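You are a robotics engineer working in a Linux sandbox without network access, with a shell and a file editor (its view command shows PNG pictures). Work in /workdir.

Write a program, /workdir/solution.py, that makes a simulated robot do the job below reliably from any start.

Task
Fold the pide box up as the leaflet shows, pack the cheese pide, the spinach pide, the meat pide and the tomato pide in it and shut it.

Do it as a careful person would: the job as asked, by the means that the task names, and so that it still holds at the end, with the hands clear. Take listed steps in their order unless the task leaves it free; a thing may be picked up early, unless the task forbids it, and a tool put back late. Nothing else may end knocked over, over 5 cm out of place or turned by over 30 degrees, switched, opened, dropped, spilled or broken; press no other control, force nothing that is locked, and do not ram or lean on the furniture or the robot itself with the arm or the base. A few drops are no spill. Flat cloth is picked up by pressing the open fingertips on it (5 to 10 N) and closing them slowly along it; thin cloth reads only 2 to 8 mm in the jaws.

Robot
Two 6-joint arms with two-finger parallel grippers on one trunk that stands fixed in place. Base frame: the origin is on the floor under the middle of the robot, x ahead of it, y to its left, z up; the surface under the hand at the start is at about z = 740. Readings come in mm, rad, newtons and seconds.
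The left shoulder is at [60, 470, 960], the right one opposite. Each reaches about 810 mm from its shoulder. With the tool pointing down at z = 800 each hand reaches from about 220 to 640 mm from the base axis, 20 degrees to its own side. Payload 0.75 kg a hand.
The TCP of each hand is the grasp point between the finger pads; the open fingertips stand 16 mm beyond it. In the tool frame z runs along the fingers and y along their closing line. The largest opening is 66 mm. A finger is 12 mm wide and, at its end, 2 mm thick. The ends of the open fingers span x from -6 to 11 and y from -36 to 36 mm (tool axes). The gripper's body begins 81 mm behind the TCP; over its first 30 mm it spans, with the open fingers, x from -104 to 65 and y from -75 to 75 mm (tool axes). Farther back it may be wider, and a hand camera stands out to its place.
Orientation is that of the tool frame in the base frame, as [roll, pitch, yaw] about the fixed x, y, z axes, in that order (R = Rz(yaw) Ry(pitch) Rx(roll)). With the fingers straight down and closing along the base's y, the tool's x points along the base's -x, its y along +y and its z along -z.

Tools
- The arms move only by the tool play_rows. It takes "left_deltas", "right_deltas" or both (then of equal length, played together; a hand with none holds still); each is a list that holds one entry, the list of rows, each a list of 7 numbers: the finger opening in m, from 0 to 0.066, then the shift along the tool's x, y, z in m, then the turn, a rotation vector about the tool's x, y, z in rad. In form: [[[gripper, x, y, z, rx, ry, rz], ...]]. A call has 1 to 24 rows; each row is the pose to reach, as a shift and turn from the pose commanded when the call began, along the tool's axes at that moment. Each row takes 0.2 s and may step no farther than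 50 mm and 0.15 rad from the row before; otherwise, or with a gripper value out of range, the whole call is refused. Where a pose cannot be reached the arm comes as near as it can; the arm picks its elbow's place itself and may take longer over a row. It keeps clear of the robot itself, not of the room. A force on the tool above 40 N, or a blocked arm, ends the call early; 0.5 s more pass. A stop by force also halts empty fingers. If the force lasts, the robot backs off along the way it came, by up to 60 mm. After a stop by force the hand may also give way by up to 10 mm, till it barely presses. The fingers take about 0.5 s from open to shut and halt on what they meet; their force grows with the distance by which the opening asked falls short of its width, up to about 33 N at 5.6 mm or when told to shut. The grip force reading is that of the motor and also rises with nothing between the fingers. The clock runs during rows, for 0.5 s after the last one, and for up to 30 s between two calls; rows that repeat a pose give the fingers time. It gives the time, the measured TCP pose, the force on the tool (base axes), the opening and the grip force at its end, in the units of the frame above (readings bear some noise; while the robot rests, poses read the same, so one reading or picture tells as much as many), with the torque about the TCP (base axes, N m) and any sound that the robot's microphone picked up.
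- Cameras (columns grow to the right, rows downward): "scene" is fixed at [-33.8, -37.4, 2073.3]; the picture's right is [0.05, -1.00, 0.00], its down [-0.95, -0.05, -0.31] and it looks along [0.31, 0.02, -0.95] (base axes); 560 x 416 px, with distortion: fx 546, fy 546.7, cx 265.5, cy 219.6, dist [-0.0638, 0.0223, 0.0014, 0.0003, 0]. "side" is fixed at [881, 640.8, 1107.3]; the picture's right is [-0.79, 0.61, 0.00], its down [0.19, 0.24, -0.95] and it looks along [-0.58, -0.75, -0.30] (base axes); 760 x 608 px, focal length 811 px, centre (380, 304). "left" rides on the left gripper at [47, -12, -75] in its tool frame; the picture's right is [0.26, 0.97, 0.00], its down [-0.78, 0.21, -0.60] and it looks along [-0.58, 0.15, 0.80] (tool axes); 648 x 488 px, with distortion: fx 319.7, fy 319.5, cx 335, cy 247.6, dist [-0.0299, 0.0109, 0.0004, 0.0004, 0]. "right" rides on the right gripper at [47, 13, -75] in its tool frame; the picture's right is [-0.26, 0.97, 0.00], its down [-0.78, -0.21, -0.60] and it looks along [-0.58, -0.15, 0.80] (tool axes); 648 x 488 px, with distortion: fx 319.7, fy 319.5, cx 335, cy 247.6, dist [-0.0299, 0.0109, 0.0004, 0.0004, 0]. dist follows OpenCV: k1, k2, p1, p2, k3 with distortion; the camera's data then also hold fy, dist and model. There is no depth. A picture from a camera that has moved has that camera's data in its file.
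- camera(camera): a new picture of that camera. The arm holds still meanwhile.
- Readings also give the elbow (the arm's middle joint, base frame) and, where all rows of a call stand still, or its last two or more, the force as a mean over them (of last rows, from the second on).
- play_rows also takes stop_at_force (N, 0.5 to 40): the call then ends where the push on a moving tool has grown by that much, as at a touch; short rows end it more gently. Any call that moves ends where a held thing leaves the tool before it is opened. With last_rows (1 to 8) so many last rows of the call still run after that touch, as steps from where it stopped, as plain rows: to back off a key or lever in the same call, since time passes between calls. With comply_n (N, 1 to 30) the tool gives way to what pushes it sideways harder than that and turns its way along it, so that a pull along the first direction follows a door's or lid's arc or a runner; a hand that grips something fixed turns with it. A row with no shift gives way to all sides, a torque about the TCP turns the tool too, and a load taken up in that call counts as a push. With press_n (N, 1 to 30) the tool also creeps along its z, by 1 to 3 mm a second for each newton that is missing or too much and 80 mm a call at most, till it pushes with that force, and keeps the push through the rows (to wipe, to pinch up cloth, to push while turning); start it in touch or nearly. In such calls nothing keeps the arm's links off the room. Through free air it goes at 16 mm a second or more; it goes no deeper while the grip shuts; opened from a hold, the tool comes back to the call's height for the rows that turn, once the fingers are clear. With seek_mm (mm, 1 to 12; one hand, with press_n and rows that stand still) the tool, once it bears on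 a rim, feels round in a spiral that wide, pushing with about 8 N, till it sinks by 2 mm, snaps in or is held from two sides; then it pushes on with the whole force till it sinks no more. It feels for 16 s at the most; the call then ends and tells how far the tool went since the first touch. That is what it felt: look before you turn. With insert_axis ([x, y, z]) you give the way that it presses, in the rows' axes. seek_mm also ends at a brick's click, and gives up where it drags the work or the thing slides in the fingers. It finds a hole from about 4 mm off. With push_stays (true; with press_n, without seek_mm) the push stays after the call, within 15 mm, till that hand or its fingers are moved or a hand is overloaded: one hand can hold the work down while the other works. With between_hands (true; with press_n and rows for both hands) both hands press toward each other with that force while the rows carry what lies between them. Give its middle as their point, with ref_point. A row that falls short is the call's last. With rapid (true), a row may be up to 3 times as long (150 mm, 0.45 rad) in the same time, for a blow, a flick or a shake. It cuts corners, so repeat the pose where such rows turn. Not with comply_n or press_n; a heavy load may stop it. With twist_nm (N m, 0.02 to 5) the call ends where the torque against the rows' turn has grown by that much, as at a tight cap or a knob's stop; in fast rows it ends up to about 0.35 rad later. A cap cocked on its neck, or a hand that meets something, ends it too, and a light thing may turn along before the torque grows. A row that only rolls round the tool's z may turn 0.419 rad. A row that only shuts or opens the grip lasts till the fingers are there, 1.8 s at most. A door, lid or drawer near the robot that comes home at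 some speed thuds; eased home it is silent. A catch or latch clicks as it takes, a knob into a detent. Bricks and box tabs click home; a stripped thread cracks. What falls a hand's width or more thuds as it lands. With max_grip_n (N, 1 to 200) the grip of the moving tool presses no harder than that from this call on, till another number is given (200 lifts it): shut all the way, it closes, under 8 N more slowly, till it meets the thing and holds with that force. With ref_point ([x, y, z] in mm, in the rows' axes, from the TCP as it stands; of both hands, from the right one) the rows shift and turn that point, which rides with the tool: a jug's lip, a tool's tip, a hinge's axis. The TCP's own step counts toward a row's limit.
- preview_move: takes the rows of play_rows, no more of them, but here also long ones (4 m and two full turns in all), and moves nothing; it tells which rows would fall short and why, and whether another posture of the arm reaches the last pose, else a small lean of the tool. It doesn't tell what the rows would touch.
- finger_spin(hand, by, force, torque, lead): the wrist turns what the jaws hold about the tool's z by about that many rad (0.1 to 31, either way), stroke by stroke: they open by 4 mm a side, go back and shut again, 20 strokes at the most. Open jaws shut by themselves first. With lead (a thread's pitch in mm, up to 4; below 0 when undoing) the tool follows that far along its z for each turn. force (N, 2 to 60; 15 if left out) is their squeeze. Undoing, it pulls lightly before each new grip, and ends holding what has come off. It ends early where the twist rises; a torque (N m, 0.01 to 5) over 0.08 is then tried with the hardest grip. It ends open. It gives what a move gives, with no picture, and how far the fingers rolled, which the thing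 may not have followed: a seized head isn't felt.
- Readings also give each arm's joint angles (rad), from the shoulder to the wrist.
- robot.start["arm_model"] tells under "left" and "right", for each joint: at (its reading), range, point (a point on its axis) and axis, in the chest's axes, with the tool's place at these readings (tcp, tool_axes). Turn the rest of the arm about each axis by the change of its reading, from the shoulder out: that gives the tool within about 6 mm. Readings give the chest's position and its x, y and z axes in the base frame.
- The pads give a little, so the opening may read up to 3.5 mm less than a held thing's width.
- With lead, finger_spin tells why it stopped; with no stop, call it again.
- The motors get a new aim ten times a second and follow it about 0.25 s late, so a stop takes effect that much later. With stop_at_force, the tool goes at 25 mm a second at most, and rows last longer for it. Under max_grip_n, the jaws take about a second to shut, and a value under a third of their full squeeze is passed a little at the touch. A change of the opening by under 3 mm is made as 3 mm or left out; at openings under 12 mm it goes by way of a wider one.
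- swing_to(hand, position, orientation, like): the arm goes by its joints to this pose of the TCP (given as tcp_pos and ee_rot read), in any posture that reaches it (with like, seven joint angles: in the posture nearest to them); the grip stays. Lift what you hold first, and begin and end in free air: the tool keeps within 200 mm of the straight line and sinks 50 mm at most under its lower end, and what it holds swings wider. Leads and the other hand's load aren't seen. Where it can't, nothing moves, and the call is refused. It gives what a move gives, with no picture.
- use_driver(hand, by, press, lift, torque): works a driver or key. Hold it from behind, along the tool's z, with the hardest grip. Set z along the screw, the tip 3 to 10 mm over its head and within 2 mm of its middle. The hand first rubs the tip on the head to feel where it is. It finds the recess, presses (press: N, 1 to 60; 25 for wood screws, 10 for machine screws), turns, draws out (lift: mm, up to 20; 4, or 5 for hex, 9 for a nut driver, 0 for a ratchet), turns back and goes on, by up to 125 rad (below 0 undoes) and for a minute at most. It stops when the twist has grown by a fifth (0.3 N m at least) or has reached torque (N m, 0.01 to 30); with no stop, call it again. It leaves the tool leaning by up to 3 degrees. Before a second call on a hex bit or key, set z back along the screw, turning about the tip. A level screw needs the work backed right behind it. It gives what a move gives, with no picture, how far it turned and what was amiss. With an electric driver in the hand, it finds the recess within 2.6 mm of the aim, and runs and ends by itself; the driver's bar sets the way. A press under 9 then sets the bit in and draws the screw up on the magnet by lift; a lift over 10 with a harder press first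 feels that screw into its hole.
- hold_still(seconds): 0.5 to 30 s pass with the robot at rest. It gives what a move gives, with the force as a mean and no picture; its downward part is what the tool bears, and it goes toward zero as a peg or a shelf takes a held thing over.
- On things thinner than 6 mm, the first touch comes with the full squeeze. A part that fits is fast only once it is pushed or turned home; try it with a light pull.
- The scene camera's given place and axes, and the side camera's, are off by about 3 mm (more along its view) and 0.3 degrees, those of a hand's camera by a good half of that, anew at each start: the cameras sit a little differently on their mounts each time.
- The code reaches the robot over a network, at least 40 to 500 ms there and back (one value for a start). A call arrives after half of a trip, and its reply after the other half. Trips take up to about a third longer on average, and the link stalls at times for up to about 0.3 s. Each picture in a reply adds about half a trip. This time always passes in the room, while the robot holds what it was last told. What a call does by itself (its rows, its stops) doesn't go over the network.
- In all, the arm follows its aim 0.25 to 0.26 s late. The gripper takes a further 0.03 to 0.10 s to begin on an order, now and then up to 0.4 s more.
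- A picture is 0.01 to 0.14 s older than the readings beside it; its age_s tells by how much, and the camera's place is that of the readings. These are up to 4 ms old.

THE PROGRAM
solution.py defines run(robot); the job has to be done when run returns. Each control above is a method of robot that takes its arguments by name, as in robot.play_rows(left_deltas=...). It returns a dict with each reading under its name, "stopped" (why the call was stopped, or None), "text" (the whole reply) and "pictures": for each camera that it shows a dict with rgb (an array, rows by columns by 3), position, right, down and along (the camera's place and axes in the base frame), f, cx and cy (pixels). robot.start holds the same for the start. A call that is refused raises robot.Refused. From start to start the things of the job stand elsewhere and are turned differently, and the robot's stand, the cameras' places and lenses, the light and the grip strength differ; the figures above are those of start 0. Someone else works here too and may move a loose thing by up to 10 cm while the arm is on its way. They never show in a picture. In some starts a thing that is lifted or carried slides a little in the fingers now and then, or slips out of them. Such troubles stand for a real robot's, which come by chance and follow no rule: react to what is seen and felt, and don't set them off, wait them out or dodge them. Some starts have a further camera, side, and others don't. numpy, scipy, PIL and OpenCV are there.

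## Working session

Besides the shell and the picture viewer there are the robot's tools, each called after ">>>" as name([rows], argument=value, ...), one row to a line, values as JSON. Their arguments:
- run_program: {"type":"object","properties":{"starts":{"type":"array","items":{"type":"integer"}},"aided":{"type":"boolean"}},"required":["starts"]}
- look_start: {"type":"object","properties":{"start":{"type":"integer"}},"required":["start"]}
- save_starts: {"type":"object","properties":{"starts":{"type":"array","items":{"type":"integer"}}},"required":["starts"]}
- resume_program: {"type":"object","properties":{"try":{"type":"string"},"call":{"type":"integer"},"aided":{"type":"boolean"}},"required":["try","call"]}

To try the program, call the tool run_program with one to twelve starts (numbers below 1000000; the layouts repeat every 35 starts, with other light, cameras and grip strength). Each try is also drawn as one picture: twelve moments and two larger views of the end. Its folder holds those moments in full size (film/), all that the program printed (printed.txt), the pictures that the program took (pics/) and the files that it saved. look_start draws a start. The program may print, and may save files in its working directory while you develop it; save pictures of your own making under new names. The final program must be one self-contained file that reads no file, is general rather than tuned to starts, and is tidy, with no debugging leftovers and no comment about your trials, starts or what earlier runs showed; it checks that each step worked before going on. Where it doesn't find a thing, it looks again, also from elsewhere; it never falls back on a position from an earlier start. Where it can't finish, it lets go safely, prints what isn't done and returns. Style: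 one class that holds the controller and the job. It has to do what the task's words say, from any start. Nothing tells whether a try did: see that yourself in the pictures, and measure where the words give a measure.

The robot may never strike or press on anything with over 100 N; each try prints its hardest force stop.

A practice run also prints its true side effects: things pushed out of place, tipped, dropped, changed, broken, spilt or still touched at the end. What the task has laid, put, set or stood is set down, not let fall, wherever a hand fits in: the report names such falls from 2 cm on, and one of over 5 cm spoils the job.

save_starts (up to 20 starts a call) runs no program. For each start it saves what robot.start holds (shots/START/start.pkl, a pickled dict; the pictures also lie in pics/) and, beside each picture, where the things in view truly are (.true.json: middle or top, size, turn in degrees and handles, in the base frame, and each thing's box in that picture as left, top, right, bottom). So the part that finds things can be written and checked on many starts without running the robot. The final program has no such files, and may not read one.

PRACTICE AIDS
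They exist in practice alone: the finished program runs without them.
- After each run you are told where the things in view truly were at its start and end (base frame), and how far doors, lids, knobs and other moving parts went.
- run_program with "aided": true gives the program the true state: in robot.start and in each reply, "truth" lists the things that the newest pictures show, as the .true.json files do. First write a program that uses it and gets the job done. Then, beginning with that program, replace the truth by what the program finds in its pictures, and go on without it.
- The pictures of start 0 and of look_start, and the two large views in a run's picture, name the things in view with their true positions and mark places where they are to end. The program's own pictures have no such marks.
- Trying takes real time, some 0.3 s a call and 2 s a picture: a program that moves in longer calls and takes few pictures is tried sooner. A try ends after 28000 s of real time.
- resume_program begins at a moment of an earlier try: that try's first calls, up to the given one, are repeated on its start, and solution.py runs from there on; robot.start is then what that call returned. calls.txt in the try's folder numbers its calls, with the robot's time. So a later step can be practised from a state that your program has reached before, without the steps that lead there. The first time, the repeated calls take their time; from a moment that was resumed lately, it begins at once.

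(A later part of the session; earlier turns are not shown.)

```bash
cd /workdir/dev2; wc -l *.py *.sh; cat geo.py
```

```text
   205 arms.py
   199 arms_v2.py
    12 crop.py
    87 dev.py
    35 dry.py
   272 eyes.py
   273 eyes_v2.py
   328 geo.py
   317 geo_v2.py
   830 job.py
   613 job_v1.py
   607 job_v2.py
    11 mont.py
    13 probe.py
    16 t1.py
    17 t10.py
    19 t11.py
    12 t2.py
    17 t3.py
    17 t4.py
    12 t5.py
    10 t6.py
    14 t7.py
     4 t8.py
    14 t9.py
     6 whole.py
     3 o.sh
    11 res.sh
  3974 total
import re
from contextlib import suppress

import cv2
import numpy as np
from scipy.ndimage import map_coordinates
from scipy.spatial.transform import Rotation

HANDS = ('left', 'right')
NEAR, FAR = -1, 1
TABLE = 740.0
CARD = 2.9
UP = np.array([0.0, 0.0, 1.0])
DOWN = np.diag([-1.0, 1.0, -1.0])
NO_LOAD = np.zeros(6)


def vec(*values):
    return np.array(values, float)


def unit(v):
    return v / np.linalg.norm(v, axis=-1, keepdims=True)


def turn(vector):
    return cv2.Rodrigues(np.asarray(vector, float))[0]


def rotvec(matrix):
    return Rotation.from_matrix(matrix).as_rotvec()


def about(axis, degrees):
    return turn(np.eye(3)['xyz'.index(axis)] * np.radians(degrees))


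def cos_sin(degrees):
    return np.cos(np.radians(degrees)), np.sin(np.radians(degrees))


def steps(first, last, size):
    return np.linspace(first, last, int(np.ceil(abs(last - first) / size)) + 1)[1:]


def tilted(tilt, lean=0, roll=0):
    """Tool axes with the wrist tilted toward -Y and leaned toward +X, after a roll from closing along Y."""
    return about('x', tilt) @ about('y', lean) @ about('z', roll) @ DOWN


def aligned(closing, back):
    """Tool axes that close along one direction, with the wrist as nearly as may be in another."""
    y = unit(np.array(closing, float))
    z = -unit(back - (back @ y) * y)
    return np.c_[np.cross(y, z), y, z]


# The arms

SHOULDER = {'left': vec(60, 470, 960), 'right': vec(60, -470, 960)}
JOINT_SIGN = {'left': vec(-1, 1, 1, -1, 1, -1), 'right': vec(1, 1, 1, 1, 1, 1)}
UPPER_ARM, FOREARM, WRIST = vec(59.55, 0, 300), 300.0, 199.7
STIFFNESS = vec(170, 280, 330, 60, 150, 15)
FRICTION = vec(0.15, 0.7, 1.2, 0.18, 0.35, 0.02)
STRAIGHTEST = 0.6
LOST_COMMAND = np.diag(vec(5, 5, 5, 15, 15, 15) / 1000) ** 2
TIP = vec(4.5, 0, 15.5)
FINGER_EDGE = np.array([(-14.12, 3.27, -25), (-0.65, -0.23, 14.83), (9.51, -0.08, 14.83), (15.45, 12.98, -15)])
STAND = np.array([(-300, -620, 766), (181, 620, 841)])


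def gripper_balls(opening):
    """Balls that cover the gripper, in its own axes."""
    balls = [(vec(-80, 0, -118), 36), (vec(55, 0, -85), 16), (vec(30, 0, -92), 12)]
    for k in (-1, 1):
        balls += [(vec(3.5 - depth / 9, k * (opening / 2 + 1 + depth / 5), 13 - depth), 6 + depth * 0.37)
                  for depth in range(0, 70, 10)]
        balls += [(vec(-8, k * y, -88), 28) for y in (10, max(30, opening / 2 + 20))]
    return balls


def links(hand, q):
    """Tool position and axes, and each joint's axis and place."""
    waist = turn([0, 0, q[0]])
    upper = waist @ turn([0, q[1], 0])
    fore = upper @ turn([0, q[2], 0])
    rolled = fore @ turn([0, 0, q[3]])
    tool = rolled @ turn([0, q[4], 0]) @ turn([0, 0, q[5]])
    shoulder = SHOULDER[hand]
    elbow = shoulder + upper @ UPPER_ARM
    wrist = elbow + fore[:, 2] * FOREARM
    axes = np.array([UP, waist[:, 1], waist[:, 1], fore[:, 2], rolled[:, 1], tool[:, 2]])
    return wrist + tool[:, 2] * WRIST, tool, axes, np.array([shoulder, shoulder, elbow, wrist, wrist, wrist])


def forward(hand, q):
    return links(hand, q)[:2]


def inverse(hand, position, tool):
    """Joint angles for a tool pose; the elbow is straightened where the pose is out of reach."""
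    wrist = position - tool[:, 2] * WRIST - SHOULDER[hand]
    upper, crook = np.linalg.norm(UPPER_ARM), np.arctan2(UPPER_ARM[0], UPPER_ARM[2])
    bend = np.arccos(np.clip((wrist @ wrist - upper ** 2 - FOREARM ** 2) / (2 * upper * FOREARM), -1, 1))
    waist = np.arctan2(wrist[1], wrist[0])
    lift = (np.arctan2(np.hypot(*wrist[:2]), wrist[2]) - crook
            - np.arctan2(FOREARM * np.sin(bend), upper + FOREARM * np.cos(bend)))
    rest = (turn([0, 0, waist]) @ turn([0, lift + bend + crook, 0])).T @ tool
    return vec(waist, lift, bend + crook, np.arctan2(rest[1, 2], rest[0, 2]),
               np.arccos(np.clip(rest[2, 2], -1, 1)), np.arctan2(rest[2, 1], -rest[2, 0]))


def jacobian(hand, q):
    position, _, axes, places = links(hand, q)
    return np.vstack([np.cross(axes, position - places).T / 1000, axes.T])


def nudged(hand, q, position, tool):
    """The joint angles near q that give a pose near q's."""
    now, axes = forward(hand, q)
    miss = np.r_[(position - now) / 200, rotvec(tool @ axes.T)]
    slope = jacobian(hand, q) * vec(5, 5, 5, 1, 1, 1)[:, None]
    return q + np.linalg.solve(slope.T @ slope + 0.01 * np.eye(6), slope.T @ miss)


def slack(hand, q):
    """How far each joint sags, and how far it trails its command through friction."""
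    _, tool, axes, (shoulder, _, elbow, wrist, *_) = links(hand, q)
    weights = ((0.2 * shoulder + 0.8 * elbow, 7.85), ((elbow + wrist) / 2, 8.83), (wrist + tool[:, 2] * 80, 8.83))
    torque = sum(np.cross(place - shoulder, -weight * UP) @ axes[1] for place, weight in weights) / 1000
    return vec(0, 2.17 * torque - 9, 0.5, 0, 1, 0) / 1000, vec(2.8, 6.9 + 1.71 * abs(torque), 7.8, 2.5, 4.7, 2.5) / 1000


# The blank. Its frame: origin under the middle of the base, X away from the robot, Y toward the lid.

def named(side, part):
    return ('near ' if side == NEAR else 'far ') + part


def cut_blank():
    """Each panel's parent, a point on its crease, the crease's axis, and its outline when flat."""
    def whole(*half):
        return list(half) + [(-x, y) for x, y in reversed(half)]

    panels = {
        'base': (None, (0, 0), (0, 0), whole((111.5, -86.5), (111.5, 86.7))),
        'front wall': ('base', (0, -86.5), (-1, 0), whole((113.6, -134.4), (113.6, -86.5))),
        'wall top': ('front wall', (0, -134.4), (-1, 0), whole((110, -141.2), (110, -134.4))),
        'inner wall': ('wall top', (0, -141.2), (-1, 0), whole((106, -187), (109.3, -141.2))),
        'back wall': ('base', (0, 86.7), (1, 0), whole((110.3, 86.7), (110.3, 134.7))),
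        'lid': ('back wall', (0, 134.7), (1, 0), whole((107, 134.7), (108.5, 297.7))),
        'flap': ('lid', (0, 297.7), (1, 0), whole((103.7, 297.7), (92.3, 337.5))),
    }
    for side in (NEAR, FAR):
        wall = named(side, 'side')
        for part, parent, point, axis, outline in (
                ('side', 'base', (111.5, 0), (0, -side), [(111.5, -83.1), (159.6, -83.1), (159.6, 83.1), (111.5, 83.1)]),
                ('front ear', wall, (0, -83.1), (-1, 0),
                 [(115, -142.6), (146.3, -142.6), (157.7, -121.7), (157.7, -83.1), (115, -83.1)]),
                ('back ear', wall, (0, 83.3), (1, 0),
                 [(113.3, 83.3), (157.3, 83.3), (157.3, 116.7), (147, 137.3), (113.3, 137.3)]),
                ('wing', 'lid', (107, 0), (0, -side),
                 [(107, 140.7), (115, 142.7), (123.3, 148.3), (132.3, 158.3), (139.7, 170), (146, 184.3),
                  (146.3, 276.3), (107, 290.7)])):
            panels[named(side, part)] = (parent, (side * point[0], point[1]), axis,
                                         [(side * x, y) for x, y in outline[::side]])
    return {name: (parent, vec(*point, CARD / 2), vec(*axis, 0), np.array(outline, float))
            for name, (parent, point, axis, outline) in panels.items()}


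PANELS = cut_blank()
CREASES = list(PANELS)[1:]


def placed(panel, folds):
    """Shift and turn that take a panel from the flat blank to where these fold angles put it."""
    parent, point, axis, _ = PANELS[panel]
    if parent is None:
        return np.zeros(3), np.eye(3)
    shift, axes = placed(parent, folds)
    fold = turn(np.radians(folds.get(panel, 0)) * axis)
    return shift + axes @ (point - fold @ point), axes @ fold


def spot(panel, folds, x, y, above=0.0):
    """Where a point of a panel's middle plane is, or a point above its inner face."""
    shift, axes = placed(panel, folds)
    return shift + axes @ vec(x, y, CARD / 2 + above)


def extent(panel):
    """For a panel whose crease runs along X: the crease's Y, the way the panel points, and its free edge's Y."""
    crease, outline = PANELS[panel][1][1], PANELS['inner wall' if panel == 'wall top' else panel][3]
    way = int(np.sign(crease))
    return crease, way, way * np.max(way * outline[:, 1])


def hemmed(wall, hem):
    """Fold angles of the front wall and of the two creases over which its inner wall rolls."""
    top = np.interp(hem, (0, 110, 145, 180), (0, 9, 20, 63))
    return {'front wall': wall, 'wall top': top, 'inner wall': hem - top}


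def bent(panel, angle):
    """Fold angles when a panel is lifted by its edge to this angle with the table."""
    if panel == 'flap':
        return {'back wall': max(0, angle - 18), panel: min(angle, 18)}
    wall = max(0, 0.85 * (angle - 15))
    return hemmed(wall, angle - wall) if panel == 'inner wall' else {panel: angle}


def sprung(peak):
    """The angle to which a crease springs back after it has been folded so far."""
    return 0.57 * (peak - 11)


def along_outline(outline, spacing, margin):
    """Points along the sides of a chain of corners, and the direction of the side at each."""
    points, directions = [], []
    for a, b in zip(outline, outline[1:]):
        length = np.linalg.norm(b - a)
        for distance in np.arange(margin, length - margin, spacing):
            points.append(a + (b - a) * distance / length)
            directions.append((b - a) / length)
    return np.array(points), np.array(directions)


def rim_samples():
    """Points round every panel: panel number, place on the flat blank and outward direction."""
    found = []
    for number, (name, (_, _, _, outline)) in enumerate(PANELS.items()):
        points, directions = along_outline(np.vstack([outline, outline[:1]]), 4, 2.5)
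        for (x, y), (dx, dy) in zip(points, directions):
            on_tab = name == 'inner wall' and dx > 0.9 and 40 < abs(x) < 83
            if not on_tab:
                found.append((number, x, y, CARD / 2, dy, -dx, 0))
    found = np.array(found)
    return found[:, 0].astype(int), found[:, 1:4], found[:, 4:]


RIM_PANEL, RIM_POINT, RIM_OUTWARD = rim_samples()


# The cameras. A view is a camera's axes (right, down, along) and its place.

TINTS = np.arange(-0.3, 0.42, 0.01)
CARD_OVER_TABLE = 0.29


def project(picture, view, points):
    local = (points - view[1]) @ view[0]
    x, y = (local[..., i] / np.maximum(local[..., 2], 1) for i in (0, 1))
    k1, k2, p1, p2, _ = picture.get('dist', np.zeros(5))
    r2 = np.minimum(x * x + y * y, 4)
    scale = 1 + k1 * r2 + k2 * r2 * r2
    x, y = x * scale + 2 * p1 * x * y + p2 * (r2 + 2 * x * x), y * scale + p1 * (r2 + 2 * y * y) + 2 * p2 * x * y
    return np.stack([picture['f'] * x + picture['cx'], picture.get('fy', picture['f']) * y + picture['cy']], -1)


def rays(picture, view, pixels):
    lens = np.array([[picture['f'], 0, picture['cx']], [0, picture.get('fy', picture['f']), picture['cy']], [0, 0, 1]])
    flat = cv2.undistortPoints(np.reshape(pixels, (-1, 1, 2)).astype(float), lens,
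                               vec(*picture.get('dist', np.zeros(5)))).reshape(-1, 2)
    return np.c_[flat, np.ones(len(flat))] @ view[0].T


def at_height(picture, view, pixels, z):
    direction = rays(picture, view, pixels)
    return view[1] + direction * ((z - view[1][2]) / np.minimum(direction[:, 2], -1e-3))[:, None]


def told_view(picture):
    left, _, right = np.linalg.svd(np.array([picture['right'], picture['down'], picture['along']], float).T)
    return left @ right, vec(*picture['position'])


def sample(image, pixels, outside=0.0):
    return map_coordinates(image, [pixels[..., 1], pixels[..., 0]], order=1, cval=outside)


def peak_of(response, offsets):
    """For each row of responses, the offset of its strongest peak, and that peak's height."""
    top, best = response.max(1), response.argmax(1)
    near = np.abs(np.arange(response.shape[1]) - best[:, None]) < 5
    weight = np.clip(response - 0.6 * top[:, None], 0, None) * near
    return weight @ offsets / (weight.sum(1) + 1e-9), top


# What is estimated: errors of the joint readings (lasting, and of the present posture), of the cameras' mounts,
# the blank's place and turn, and its fold angles.

OFFSET = {'left': slice(0, 6), 'right': slice(6, 12)}
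DRIFT = {'left': slice(12, 18), 'right': slice(18, 24)}
MOUNT = {'left': slice(24, 30), 'right': slice(30, 36), 'scene': slice(36, 42)}
BOX = slice(42, 45)
FOLD = {name: 45 + i for i, name in enumerate(CREASES)}
STATES = 45 + len(CREASES)
DRIFT_SIZE = vec(1, 2, 2, 2, 3, 2) / 1000


# The pides in the order of packing, each with the hues between which its filling's colour sets in and fades out.
# A hue is the direction, in degrees, of (log red/green, log green/blue).

FILLINGS = {'cheese': (60, 68, 82, 88), 'spinach': (74, 86, 125, 140), 'meat': (22, 30, 42, 49), 'tomato': (-40, -20, 26, 36)}
CRUST_HUE = 55
TABLE_COLOUR = vec(-0.1, 0.06)
FILLING_SIZE, PIDE_SIZE = vec(104, 23, 16), vec(124, 42, 22)
BOARD = 752.0


# The job. Places of the blank are x, y and turn in degrees.

ATTEMPTS = 4
BARE_TABLE = (225, 465)
WORK_MIDDLE = vec(330, -30, 8)
WORK_PLACE = {FAR: vec(308, -90, 3), NEAR: vec(345, -80, 4.5)}
REAR_WORK_PLACE = vec(332, -15, 0)
PARKED = {'left': (vec(270, 440, 1020), DOWN, 66), 'right': (vec(270, -400, 980), DOWN, 66)}
SIGN = {'left': -1, 'right': 1}
REACH = 568
SURVEY = ((290, 0, 190, 15, 15, -20), (330, 30, 130, 30, 0, -60), (270, 0, 110, 5, 25, 15), (350, -10, 100, 35, -10, -30))
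NIPS = ((0.6, 0), (0.1, 0), (0.6, -2.5), (1.2, 2.5))
SLOTS = {'cheese': (30, 76), 'spinach': (-10, -76), 'meat': (-5, 33), 'tomato': (-21, -21)}
SHUT, SPRUNG_OPEN = {'back wall': 89, 'lid': 90}, {'back wall': 50, 'lid': 43}


def apart(place, other):
    return np.abs((place - other) * (1, 1, 3)).max()
```

```bash
cd /workdir/dev2; cat arms.py
```

```text
from geo import *


class Arms:
    def start_arms(self):
        self.command = {hand: self.read_pose(hand) for hand in HANDS}
        self.aim = {hand: self.joints(hand) for hand in HANDS}
        self.asked = {hand: self.opening(hand) for hand in HANDS}
        self.load, self.trend, self.rubbing = ({hand: np.zeros(6) for hand in HANDS} for _ in range(3))
        self.clicked = False
        self.trim = {hand: np.zeros(12) for hand in HANDS}
        self.trim_doubt = {hand: np.diag((vec(6, 6, 6, 10, 10, 5, 1, 5, 4, 2, 2, 1, 1, 3, 2, 1, 1, 1) / 1000) ** 2)
                           for hand in HANDS}

    def read_pose(self, hand):
        return vec(*self.reply[hand + '_tcp_pos']), Rotation.from_euler('xyz', self.reply[hand + '_ee_rot']).as_matrix()

    def joints(self, hand):
        q = np.array(self.reply[hand + '_joint angles'])[[0, 1, 3, 4, 5, 6]] * JOINT_SIGN[hand]
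        return (q + nudged(hand, q, *self.read_pose(hand))) / 2

    def opening(self, hand):
        return self.reply[hand + '_finger_gap']

    def pose(self, hand):
        return forward(hand, self.joints(hand) + self.error(hand))

    def goal(self, hand):
        return forward(hand, self.aim[hand] + self.error(hand))

    def force(self, hand):
        """The force on the fingers in the box's frame, with the joints' friction taken out."""
        slope = jacobian(hand, self.joints(hand))
        torques = slope.T @ np.r_[self.reply[hand + '_wrist_force'], self.reply[hand + '_torque']] + FRICTION * self.rubbing[hand]
        weight = 1 / (0.4 * FRICTION + 0.1)
        return np.linalg.lstsq(slope[:3].T * weight[:, None], torques * weight, rcond=None)[0] @ self.box_frame()[1]

    def fingertip(self, hand, finger=0):
        """Where a fingertip, or the middle between the two, is in the box's frame."""
        (position, tool), (origin, axes) = self.pose(hand), self.box_frame()
        return (position + tool @ (TIP + vec(0, finger * self.opening(hand) / 2, 0)) - origin) @ axes

    def waypoint(self, tip, tool, opening, finger=0, push=(0, 0, 0)):
        """The pose, opening and load that put a fingertip, or the middle between the two, at a point of the box's frame."""
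        origin, axes = self.box_frame()
        tool, force = axes @ tool, axes @ vec(*push)
        arm = tool @ (TIP + vec(0, finger * opening / 2, 0))
        return origin + axes @ vec(*tip) - arm, tool, opening, np.r_[force, np.cross(arm, force) / 1000]

    def line(self, hand, waypoints, pace=35, spin=7):
        """A path of straight pieces, with at most pace mm and spin degrees to a row."""
        path, last = [], (*self.goal(hand), self.asked[hand], self.load[hand])
        for waypoint in waypoints:
            shift, swing = waypoint[0] - last[0], rotvec(last[1].T @ waypoint[1])
            size = max(np.linalg.norm(shift) / pace, np.degrees(np.linalg.norm(swing)) / spin,
                       np.linalg.norm(waypoint[3] - last[3]) / 6, 0.5)
            for t in steps(0, 1, 1 / size):
                q = inverse(hand, last[0] + t * shift, last[1] @ turn(t * swing)) - self.error(hand)
                path.append((q, last[2] + t * (waypoint[2] - last[2]), last[3] + t * (waypoint[3] - last[3])))
            last = waypoint
        return path

    def arc(self, hand, waypoint):
        """A path through free air that is straight in the joints."""
        first, last = self.aim[hand], inverse(hand, *waypoint[:2]) - self.error(hand)
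        size = max(np.linalg.norm(waypoint[0] - self.goal(hand)[0]) / 40, np.abs(last - first).max() / 0.125, 0.5)
        return [(first + t * (last - first), waypoint[2], NO_LOAD) for t in steps(0, 1, 1 / size)]

    def commands(self, hand, path):
        """The poses to command for a path, allowing for sag, friction and load."""
        poses, self.trend[hand] = [], np.zeros(6)
        for q, opening, load in path:
            give = jacobian(hand, q).T @ load / STIFFNESS
            step = np.clip((q - self.aim[hand]) / 0.0015, -1, 1)
            if step.any() or not self.trend[hand].any():
                self.trend[hand] = step + (1 - np.abs(step)) * np.clip(give / 0.008, -1, 1)
            self.aim[hand], self.asked[hand], self.load[hand] = q, opening, load
            sag, band = slack(hand, q)
            q = q + give - sag - self.trim[hand][:6] + (band + self.trim[hand][6:]) * self.trend[hand]
            self.check(hand, q, opening)  #dev
            q[2] = max(q[2], STRAIGHTEST)
            poses.append((*forward(hand, q), opening))
        return poses

    def play(self, paths, free=False, rest=0, carrying=False, **options):
        """Plays the hands' paths together; free ones touch nothing. False if what was being carried is lost.

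        The robot also stops when card passes out from between the jaws; the paths then go on."""
        length = max(map(len, paths.values())) + rest
        poses = {hand: self.commands(hand, path + path[-1:] * (length - len(path))) for hand, path in paths.items()}
        before = {hand: self.joints(hand) for hand in paths}
        rows, restarts = [{hand: poses[hand][i] for hand in paths} for i in range(length)], 0
        while rows:
            rows = self.within_limits(rows)
            count = -(-len(rows) // -(-len(rows) // 24))
            stopped = self.send(rows[:count], options)
            if stopped and 'left the tool' in stopped and not carrying and restarts < 5:
                count, restarts = int(re.search(r'\d+|$', stopped)[0] or count) - 1, restarts + 1
            elif stopped:
                for hand in paths:
                    self.aim[hand], self.load[hand] = self.joints(hand), NO_LOAD
                self.require(carrying and 'left the tool' in stopped, stopped)
                return False
            rows = rows[count:]
        for hand in paths:
            moved = np.abs(self.joints(hand) - before[hand])
            kept = self.rubbing[hand] * (self.rubbing[hand] * self.trend[hand] > 0)
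            self.rubbing[hand] = np.where(moved > 0.002, self.trend[hand], kept)
            self.log_move(hand, moved, free)  #dev
            if free:
                self.learn(hand, moved)
        return True

    def within_limits(self, targets):
        """Rows that lead through these poses in steps that the robot accepts."""
        rows, last = [], self.command
        for target in targets:
            moves = {hand: (pose[0] - last[hand][0], rotvec(last[hand][1].T @ pose[1])) for hand, pose in target.items()}
            size = max(max(np.linalg.norm(shift) / 49, np.linalg.norm(swing) / 0.147, 0.5) for shift, swing in moves.values())
            rows += [{hand: (last[hand][0] + t * shift, last[hand][1] @ turn(t * swing), target[hand][2])
                      for hand, (shift, swing) in moves.items()} for t in steps(0, 1, 1 / size)]
            last = target
        return rows

    def send(self, rows, options):
        """One call of play_rows. Gives the reason if it ended early."""
        deltas = {}
        for hand in rows[0]:
            position, tool = self.command[hand]
            deltas[hand + '_deltas'] = [[[float(np.clip(row[hand][2], 0, 66)) / 1000, *(row[hand][0] - position) @ tool / 1000,
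                                          *rotvec(tool.T @ row[hand][1])] for row in rows]]
            self.command[hand] = rows[-1][hand][:2]
            spread = np.eye(18)
            spread[:3, 3:6] = np.cross(np.eye(3), self.command[hand][0] - position).T / 1000
            self.trim_doubt[hand] = spread @ self.trim_doubt[hand] @ spread.T
        self.hear(self.robot.play_rows(**deltas, **options))
        stopped = self.reply['stopped']
        if stopped or 'out of reach' in self.reply['text']:
            for hand in HANDS if stopped else rows[0]:
                self.command[hand] = self.read_pose(hand)
                self.trim_doubt[hand][:6, :6] += LOST_COMMAND / 25
            for hand in set(HANDS) - set(rows[0]):
                if stopped and self.load[hand].any():
                    self.play({hand: [(self.aim[hand], self.asked[hand], self.load[hand])]})
        return stopped

    def hear(self, reply):
        self.reply = reply
        self.clicked = self.clicked or 'click' in reply['text']
        self.log_call()  #dev

    def learn(self, hand, moved):
        """Corrects the record of the commanded pose, and the sag and friction, from where a free move ended."""
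        q, doubt = self.joints(hand), self.trim_doubt[hand]
        miss = q - self.aim[hand]
        doubt[6:12, 6:12] += np.diag(vec(0.5, 2, 2, 0.5, 1, 0.5) / 1000) ** 2 * min(1, moved[:3].max() / 0.3)
        slope = np.c_[np.linalg.pinv(jacobian(hand, q), 0.01), np.eye(6), -np.diag(self.trend[hand])]
        sliding = (moved > 0.004) & (np.abs(self.trend[hand]) > 0.99)
        noise = np.diag(np.where(sliding, vec(1.5, 1.5, 2, 3, 2.5, 3), vec(4, 15, 10, 5, 6, 5)) / 1000) ** 2
        idle = vec(0, 0, 0, 1, 0, -np.cos(q[4])) * 0.004 / (np.sin(q[4]) ** 2 + 0.02)
        noise += np.outer(idle, idle)
        if miss @ np.linalg.solve(slope @ doubt @ slope.T + noise, miss) > 30:
            doubt[:6, :6] += LOST_COMMAND
            self.note('   lost command', hand, miss * 1000)  #dev
        gain = doubt @ slope.T @ np.linalg.inv(slope @ doubt @ slope.T + noise)
        change, (position, tool) = gain @ miss, self.command[hand]
        self.trim_doubt[hand] = doubt - gain @ slope @ doubt
        self.command[hand] = position + change[:3] * 1000, turn(change[3:6]) @ tool
        self.trim[hand] = self.trim[hand] + change[6:]

    def move(self, hand, waypoints, pace=35, spin=7, **options):
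        return self.play({hand: self.line(hand, waypoints, pace, spin)}, **options)

    def wait(self, seconds):
        self.hear(self.robot.hold_still(seconds=seconds))

    def wait_until(self, condition, seconds):
        for _ in range(seconds // 3):
            if not condition():
                self.wait(3)

    def fly(self, hand, waypoint):
        return self.play({hand: self.arc(hand, waypoint)}, free=True)

    def settle(self, hand, waypoint):
        """Goes to a waypoint through free air, and once more if the hand is not quite there."""
        self.move(hand, [waypoint], 15, free=True)
        for _ in range(2):
            self.note('      settle', hand, self.pose(hand)[0] - waypoint[0])  #dev
            if np.linalg.norm(self.pose(hand)[0] - waypoint[0]) < 1.3:
                break
            self.aim[hand] = self.joints(hand)
            self.move(hand, [waypoint], free=True)

    def withdrawal(self, hand, height, opening=None):
        """A path that takes the load off a hand and then raises it."""
        position, tool = self.goal(hand)
        if self.load[hand].any():
            position = self.pose(hand)[0]
        rises = [(rise, self.asked[hand]) for rise in (0, min(12, height), min(24, height))]
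        return self.line(hand, [(position + rise * UP, tool, opening, NO_LOAD)
                                for rise, opening in rises + [(height, self.asked[hand] if opening is None else opening)]])

    def lift(self, hand, height, opening=None):
        self.play({hand: self.withdrawal(hand, height, opening)}, free=height > 30)
```

```bash
cd /workdir/dev2; sed -n 1,420p job.py
```

```text
from geo import *


class Job:
    def __init__(self, robot):
        self.robot, self.reply = robot, robot.start
        self.holding, self.way_back, self.creasing = None, None, ()
        self.start_arms()
        self.start_estimate()

    def plan(self):
        sides = (FAR, NEAR)
        return [('find the blank', self.find_blank), ('calibrate the hands', self.calibrate),
                *((f'fold the {named(side, "side")} and its front ear', self.fold_side, side) for side in sides),
                ('fold and lock the front wall', self.close_front),
                *((f'fold the {named(side, "back ear")}', self.fold_back_ear, side) for side in sides),
                ('raise the lid', self.raise_lid),
                *((f'fold the {named(side, "wing")}', self.fold_wing, side) for side in sides),
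                ('fold the flap', self.fold_flap),
                *((f'pack the {kind} pide', self.pack, kind) for kind in FILLINGS),
                ('see all pides in the tray', self.count_pides),
                ('shut the lid', self.shut_lid)]

    def work(self):
        plan = self.plan()
        while plan and self.insist(*plan[0]):
            plan.pop(0)
        print('Not done: ' + '; '.join(name for name, *_ in plan) if plan else 'The box is folded, packed and shut.')

    def insist(self, name, step, *arguments):
        """Does a step. After a setback it lets go, takes stock and tries again."""
        self.creasing = ()
        for _ in range(ATTEMPTS):
            try:
                step(*arguments)
                self.mark(name)  #dev
                return True
            except (RuntimeError, self.robot.Refused) as trouble:
                print(f'Could not {name}: {trouble}')
                self.note('SETBACK', name, trouble)  #dev
                self.stand_clear()
                self.review()
                self.mark(f'setback {self.n}')  #dev
        return False

    def require(self, condition, trouble):
        if not condition:
            raise RuntimeError(trouble)

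    def stand_clear(self):
        """Puts back what is being carried, lets go of the box and takes both hands away."""
        def backing(hand, back, rise):
            position, tool = self.pose(hand)
            position = position - back * tool[:, 2]
            position[2] += np.clip(TABLE + 240 - position[2], 0, rise)
            return self.line(hand, [(position, tool, max(self.opening(hand), 24 * (rise > 0)), NO_LOAD)], 20)
        if self.way_back:
            with suppress(RuntimeError, self.robot.Refused):
                self.set_down(*self.way_back)
        self.holding = self.way_back = None
        for back, rise in ((0, 0), (0, 2), (40, 15), (0, 130)):
            with suppress(RuntimeError, self.robot.Refused):
                self.play({hand: backing(hand, back, rise) for hand in HANDS}, max_grip_n=200)
        with suppress(RuntimeError, self.robot.Refused):
            self.park(*HANDS)

    def park(self, *hands):
        self.play({hand: self.arc(hand, PARKED[hand]) for hand in hands}, free=True)

    # Looking

    def picture(self, camera):
        reply = self.robot.camera(camera=camera)
        self.log_picture(camera, reply)  #dev
        return self.prepare(camera, reply['pictures'][camera])

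    def viewpoints(self):
        """Pictures of the table: the scene's, then those of each hand from several places above it."""
        yield self.picture('scene')
        for hand in HANDS:
            for aside in (300, 90):
                self.fly(hand, (vec(330, -SIGN[hand] * aside, TABLE + 270), DOWN, 66))
                yield self.picture(hand)
            self.park(hand)

    def absorb(self, picture, reach=0, span=10):
        """Takes a picture into the estimate if the blank shows in it within reach of where it is expected."""
        start = self.sweep(picture, reach, reach / 5) if reach else self.state
        state, doubt, found, missed = self.fit(picture, start, span)
        good = found >= 15 and missed < 0.2 * found
        self.log_fit(picture, state, doubt, found, missed, good)  #dev
        if good:
            self.state, self.doubt = state, doubt
        return good

    def look(self, camera, reach=0, span=10):
        return self.absorb(self.picture(camera), reach, span)

    def loosen(self, shift, spin):
        """Allows for the blank having slid by about so many mm and degrees."""
        self.doubt[BOX, BOX] += np.diag(vec(shift, shift, spin) ** 2)

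    def judge(self, picture, guesses, span):
        """Adopts the guess at some fold angles that a picture bears out best; the first has the benefit of the doubt."""
        before, verdicts = (self.state, self.doubt), []
        for guess in guesses:
            self.state, self.doubt = before[0].copy(), before[1].copy()
            for crease, angle in guess.items():
                self.expect(crease, angle, 8)
            _, _, found, missed = self.fit(picture, self.state, span)
            verdicts.append((found - 2 * missed + 20 * (not verdicts), self.state, self.doubt))
        self.note('  judge', [v[0] for v in verdicts])  #dev
        _, self.state, self.doubt = max(verdicts, key=lambda verdict: verdict[0])
        self.absorb(picture, span=span)

    def stands(self, angles):
        return all(abs(self.folds()[crease] - angle) < 24 for crease, angle in angles.items())

    def confirm(self, camera, angles, span=15):
        """Looks whether creases have come to these angles or stand as they did before."""
        self.judge(self.picture(camera), (angles, {crease: self.folds()[crease] for crease in angles}), span)
        self.require(self.stands(angles), 'the fold has not held')

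    def was_moved(self):
        """Whether the box is no longer where it was; if so, the estimate follows it."""
        picture, state, doubt = self.picture('scene'), self.state.copy(), self.doubt.copy()
        place = self.sweep(picture, 115, 24)[BOX]
        self.note('  swept', place - state[BOX])  #dev
        if apart(place, state[BOX]) > 9:
            self.forget(BOX, (20, 20, 6), place)
            if self.absorb(picture, span=7) and apart(self.state[BOX], state[BOX]) > 7:
                return True
            self.state, self.doubt = state, doubt
        return False

    def check_place(self):
        self.require(not self.was_moved(), 'the box has been moved')

    def review(self):
        """Finds the box again, and the angles of the creases that were being worked."""
        self.was_moved()
        self.loosen(3, 1.5)
        picture = self.picture('scene')
        for crease in self.creasing:
            self.judge(picture, [{crease: angle} for angle in (self.folds()[crease], 0, 30, 60, 88)], 7)

    def find_blank(self):
        self.forget(BOX, (100, 100, 30), WORK_MIDDLE)
        self.require(any(self.absorb(picture, 170, 7) for picture in self.viewpoints()), 'it is not in sight')

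    def calibrate(self):
        """Shows the blank to both hand cameras from several sides, to find where the hands truly are."""
        pictures, centre = {hand: [] for hand in HANDS}, self.state[BOX][1]
        for x, aside, height, tilt, lean, roll in SURVEY:
            poses = {hand: (vec(x, k * max(k * centre + 120 + k * 60, 50) + k * aside, TABLE + height),
                            tilted(-k * tilt, lean, k * roll), 66) for hand, k in zip(HANDS, (1, -1))}
            self.play({hand: self.arc(hand, poses[hand]) for hand in HANDS}, free=True)
            for hand in HANDS:
                pictures[hand].append(self.picture(hand))
        self.check_place()
        for hand in HANDS:
            self.sight_fingers(hand, pictures[hand] + [self.robot.start['pictures'][hand]])
        doubt = self.doubt.copy()
        for reach in (90, 0):
            self.doubt = doubt.copy()
            used = [[self.absorb(picture, reach, 15) for picture in pair] for pair in zip(*pictures.values())]
        self.require(np.sum(used, 0).min() >= 2, 'the blank does not show well enough')

    # Moving and holding the box

    def bring(self, goal, slack):
        if apart(goal, self.state[BOX]) > slack:
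            if self.folds()['inner wall'] < 75:
                self.shove(goal)
            else:
                self.drag(goal)
                self.let_go('right')
            self.require(apart(goal, self.state[BOX]) < 20, 'the box has not slid to its place')

    def shove(self, goal):
        """Slides the blank to a place and turn under a fingertip of each hand."""
        spots, fingers = {'left': vec(20, 215, CARD), 'right': vec(20, -110, CARD)}, {'left': 1, 'right': -1}
        if self.folds()['front wall'] > 20:
            spots['right'][1] = -25
        origin, axes = self.box_frame()
        for point in spots.values():
            point += axes[0] * max(0, 280 - origin[0] - axes[0] @ point)
            point[0] = min(point[0], 85)

        def pressing(hand, height=0, push=(0, 0, 0)):
            tool = self.box_frame()[1].T @ tilted(-20 * fingers[hand])
            return self.waypoint(spots[hand] + height * UP, tool, 66, fingers[hand], push)
        self.play({hand: self.arc(hand, pressing(hand, 70)) for hand in HANDS}, free=True)
        self.check_place()
        for hand in HANDS:
            self.look(hand)
        self.play({hand: self.line(hand, [pressing(hand, 8)], 20) for hand in HANDS}, free=True)
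        self.play({hand: self.line(hand, [pressing(hand, 0, -8 * UP)], 4) for hand in HANDS})
        for _ in range(4):
            start, miss = self.state[BOX].copy(), goal - self.state[BOX]
            if apart(goal, start) < 4:
                break
            spots = {hand: self.fingertip(hand, fingers[hand]) for hand in HANDS}
            shift = vec(*miss[:2], 0) @ about('z', start[2])
            waypoints = {hand: [] for hand in HANDS}
            for t in steps(0, 1, 8 / np.linalg.norm(miss * (1, 1, 3))):
                self.state[BOX] = start + t * miss
                for hand in HANDS:
                    drag = unit((shift + np.radians(miss[2]) * np.cross(UP, spots[hand])) * (1, 1, 0))
                    waypoints[hand].append(pressing(hand, 0, 4 * drag - 8 * UP))
            self.play({hand: self.line(hand, waypoints[hand]) for hand in HANDS})
            self.loosen(12, 4)
            self.look('scene', 30, 5)
            for hand in HANDS:
                self.look(hand)
        self.play({hand: self.withdrawal(hand, 70) for hand in HANDS}, free=True)
        self.loosen(2, 1)

    def hold(self, hand, x, y, tool, force=14):
        """Presses the blank to the table with the closed fingertips."""
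        tip = vec(x, y, CARD + 1)
        self.fly(hand, self.waypoint(tip + 75 * UP, tool, 0))
        self.check_place()
        self.move(hand, [self.waypoint(tip + 10 * UP, tool, 0)], 20, free=True)
        self.move(hand, [self.waypoint(tip, tool, 0, push=-force * UP)], 4)
        self.status(hand, 0, 'holds')  #dev
        self.require(self.fingertip(hand)[2] < 15, 'the hand has not come down on the base')

    def drag(self, goal):
        """Takes the tray by its front wall and slides it to a place and turn. The right hand keeps its hold."""
        def astride(height, opening, push=(0, 0, 0)):
            return self.waypoint((20, -83, height), DOWN, opening, push=push)
        self.fly('right', astride(110, 66))
        self.check_place()
        self.look('right')
        self.move('right', [astride(66, 34), astride(29, 34)], 20, free=True)
        self.move('right', [astride(29, 0)], rest=1)
        self.status('right', 0, 'has front wall')  #dev
        self.require(5 < self.opening('right') < 14, 'the front wall is not in the jaws')
        start, miss, waypoints = self.state[BOX].copy(), goal - self.state[BOX], []
        for t in steps(0, 1, 12 / max(12, np.linalg.norm(miss * (1, 1, 4)))):
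            self.state[BOX] = start + t * miss
            waypoints.append(astride(29, 0))
        self.move('right', waypoints + [astride(29, 0, -5 * UP)])
        self.loosen(4, 2)
        self.holding = 'wall'

    def hold_base(self):
        """Has the right hand press the tray down while the left works on the lid."""
        if self.holding == 'wall':
            self.let_go('right')
        if self.holding != 'base':
            self.bring(REAR_WORK_PLACE, 20)
            self.hold('right', 0, 0, tilted(18), 20)
            self.holding = 'base'

    def let_go(self, hand):
        self.move(hand, [(*self.pose(hand), opening, NO_LOAD) for opening in (0, 0, 24, 24)])
        self.lift(hand, 70, 66)
        self.holding = None
        self.look(hand)

    def check_pinch(self, hand, panel):
        self.status(hand, 0, 'pinches ' + panel)  #dev
        self.require(0.8 < self.opening(hand) < 10, f'the {panel} is not in the jaws')

    # Getting hold of a panel that lies flat

    def prise(self, hand, panel, x, lean, peak):
        """Makes the edge of a flat panel stand off the table."""
        _, way, edge = extent(panel)
        for low, shift in NIPS:
            if self.folds()[panel] < 11:
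                self.nip(hand, panel, x, lean, peak, low, shift)
            self.move(hand, [self.waypoint((x, edge + 10 * way, 45), tilted(-35 * way, lean), 66, way)], free=True)
            self.expect(panel, sprung(peak) / 2, 12)
            if any(self.look(hand, span=span) for span in (32, 22)) and self.folds()[panel] >= 11:
                return
        raise RuntimeError(f'the {panel} stays flat')

    def nip(self, hand, panel, x, lean, peak, low, shift):
        """Nips a panel between its edge and the card behind its crease, and bends it up."""
        crease, way, edge = extent(panel)
        heel, rest = vec(x, crease - way * min(63 - abs(edge - crease), 5), CARD), sprung(peak)

        def spanning(angle, spare, height=0):
            chord = spot(panel, {panel: angle}, x, edge, low - CARD / 2) - heel
            tool = tilted(way * np.degrees(np.arctan2(chord[2], way * chord[1])), lean)
            span = min(66, np.linalg.norm(chord) + max(spare, 0))
            tip = heel + vec(0, way * shift, 5 * abs(cos_sin(lean)[1]) + height)
            position, tool, _, load = self.waypoint(tip, tool, span, -way, -20 * UP * (height == 0))
            return position, tool, span + min(spare, 0), load
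        self.fly(hand, spanning(0, 30, 70))
        self.look(hand)
        self.move(hand, [spanning(0, 3, 25)], 20, free=True)
        self.look(hand)
        self.settle(hand, spanning(0, 3, 7))
        self.move(hand, [spanning(0, 3, 0.5), spanning(0, 3)], 4)
        self.status(hand, -way, 'heel')  #dev
        self.move(hand, [spanning(0, 0), spanning(0, -7)], rest=2, max_grip_n=14)
        self.status(hand, -way, 'nipped')  #dev
        self.move(hand, [spanning(angle, -7) for angle in steps(0, peak, 4)])
        self.status(hand, -way, 'peak'); self.peek(hand)  #dev
        self.move(hand, [spanning(angle, -7) for angle in steps(peak, rest + 3, 5)] + [spanning(rest, spare) for spare in (-1, 4)],
                  max_grip_n=200)
        self.lift(hand, 35, 66)
        self.loosen(4, 2)

    def scoop(self, hand, panel, x, lean, depth, pinch=True):
        """Slips a finger under a raised edge, ever deeper as it lifts it, and closes the jaws on the panel."""
        _, way, edge = extent(panel)
        tool, height = tilted(-35 * way, lean), spot(panel, self.folds(), x, edge, -CARD / 2)[2]

        def rim(angle):
            return spot(panel, bent(panel, angle), x, edge, -CARD / 2)

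        def under(angle, opening, back=0):
            room = (rim(angle)[2] - 2.5 - 5 * abs(cos_sin(lean)[1])) / -tool[2, 2]
            return self.waypoint(rim(angle) + min(depth, room) * tool[:, 2] + vec(0, way * back, 0), tool, opening, way)

        def jaws(angle):
            cos, sin = cos_sin(angle + 35)
            return (depth * cos + 3) / sin + 7 if pinch else 50
        rest = min(range(60), key=lambda angle: abs(rim(angle)[2] - height))
        position, *others = under(rest, 45, 12)
        self.move(hand, [(position + 25 * UP, *others)], free=True)
        self.move(hand, [(position, *others)], 10, free=True)
        self.status(hand, way, 'before edge')  #dev
        self.move(hand, [under(rest, 42)] + [under(angle, jaws(angle)) for angle in steps(rest, 55, 7)], 8)
        if pinch:
            self.move(hand, [(*under(55, CARD)[:2], 0, NO_LOAD)], rest=1)
            self.check_pinch(hand, panel)

    # The folds

    def fold_side(self, side):
        """Raises a side wall by its front ear, creases it past upright, and turns the ear in."""
        hand, wall, ear = 'right', named(side, 'side'), named(side, 'front ear')
        inward, upright = (20, 84) if side == NEAR else (8, 90)
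        self.creasing, folded = (wall, ear), {wall: 87, ear: 84}
        if self.stands(folded):
            return
        self.require(self.folds()[wall] < 20, 'the wall is stuck half way')

        def held(raised, turned, swung=upright, opening=0, pull=0, back=0):
            folds = {wall: raised, ear: turned}
            axes, (cos, sin) = placed(ear, folds)[1], cos_sin(swung)
            tool = aligned(axes[:, 2], axes @ vec(side * sin, -cos, 0))
            grip = spot(ear, folds, side * (136 - 6 * cos_sin(inward)[1]), extent(ear)[2] + 8)
            push = pull * placed(wall, {wall: raised + 0.7 * turned})[1][:, 2]
            return self.waypoint(grip + (6 - back) * tool[:, 2], tool, opening, push=push)

        def creasing(first, last, size):
            return [held(angle, min(0, 2 * (137 - angle))) for angle in steps(first, last, size)]
        self.bring(WORK_PLACE[side], 0)
        self.hold('left', -52 * side, 28, tilted(-32))
        self.mark('holding for ' + wall)  #dev
        self.prise(hand, ear, 131 * side, -side * inward, 46)
        self.scoop(hand, ear, 136 * side, -side * inward, 14)
        self.move(hand, [held(angle, 55, np.interp(angle, (0, 85), (-inward, upright)), pull=5) for angle in steps(0, 85, 5)],
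                  max_grip_n=16)
        self.check_pinch(hand, ear)
        self.move(hand, [held(93 - angle / 7, angle) for angle in steps(55, 0, 7)] + creasing(93, 148, 5), max_grip_n=200)
        self.wait(10)
        self.move(hand, creasing(148, 90, 6) + [held(max(86, 90 - angle / 8), angle) for angle in steps(0, 158, 8)], spin=8.3)
        self.check_pinch(hand, ear)
        self.move(hand, [held(np.interp(angle, (88, 120), (91, 86)), angle) for angle in steps(158, 88, 8)]
                  + [held(91, 88, opening=16, back=back) for back in (0, 0, 60)], spin=8.3)
        self.loosen(3, 1.5)
        self.lift('left', 70, 66)
        self.confirm('right', folded)
        self.look('left', span=15)

    def close_front(self):
        self.creasing = ('front wall', 'inner wall')
        self.bring(WORK_PLACE[NEAR], 20)
        self.hold('left', -10, 70, tilted(-45), 22)
        self.mark('holding for front')  #dev
        if self.folds()['front wall'] < 20:
            self.crease_front()
        self.roll_front()
        self.seat_tabs()

    def crease_front(self):
        """Creases the front wall and its inner wall."""
        hand, panel, x, depth = 'right', 'inner wall', 28, 14

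        def held(wall, hem, strain=0, opening=0, back=0):
            tool = tilted(90 - wall - hem)
            return self.waypoint(spot(panel, hemmed(wall, hem), x, extent(panel)[2] + depth) - back * tool[:, 2], tool, opening,
                                 push=strain * (9 * tool[:, 1] + 5 * tool[:, 2]))
        self.prise(hand, panel, x, 0, 52)
        self.scoop(hand, panel, x, 0, depth)
        self.move(hand, [held(34 - 8 * t, 21 + 89 * t, min(1, 3 * t) * 0.7) for t in steps(0, 1, 0.09)])
        self.status(hand, 0, 'hemmed'); self.peek(hand)  #dev
        self.move(hand, [held(wall, 136 - wall) for wall in steps(26, 82, 7)], rest=3)
        self.check_pinch(hand, panel)
        self.move(hand, [held(wall, 54) for wall in steps(82, 38, 7)] + [held(38, 54, 0, 14, back) for back in (0, 0, depth + 25)])
        self.peek(hand)  #dev
        for crease, angle in hemmed(38, 56).items():
            self.expect(crease, angle)
        self.mark('creased front')  #dev

    def roll_front(self):
        """Stands the front wall up with one finger and rolls its inner wall over the ears with the other."""
        hand, panel, x = 'right', 'inner wall', 36

        def raising(wall, back=0, height=0):
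            folds, tool = {'front wall': wall}, tilted(np.interp(wall, (40, 80), (50, 66)))
            return self.waypoint(spot('front wall', folds, x, -122, -CARD / 2) - back * tool[:, 2] + height * UP, tool, 66, -1,
                                 placed('front wall', folds)[1][:, 2] * np.interp(wall, (30, 80), (0, 6)))

        def rolling(hem):
            folds = hemmed(89, hem)
            tip = spot(panel, folds, x, extent(panel)[2] + 7, -CARD / 2)
            span = tip[1:] - (-88.5, np.interp(hem, (55, 95, 125, 180), (38, 29, 19, 15)))
            tilt = min(np.degrees(np.arctan2(span[1], span[0])), 0.7 * (178 - hem))
            push = placed(panel, folds)[1][:, 2] * np.interp(hem, (50, 100, 130, 170), (0, 6, 5, 0))
            return self.waypoint(tip, tilted(tilt), span[0] / cos_sin(tilt)[0] - np.interp(hem, (90, 150), (0, 2)), 1,
                                 push + vec(0, np.interp(hem, (50, 100, 130, 170), (5, 5, 7, 3)), 0))
```

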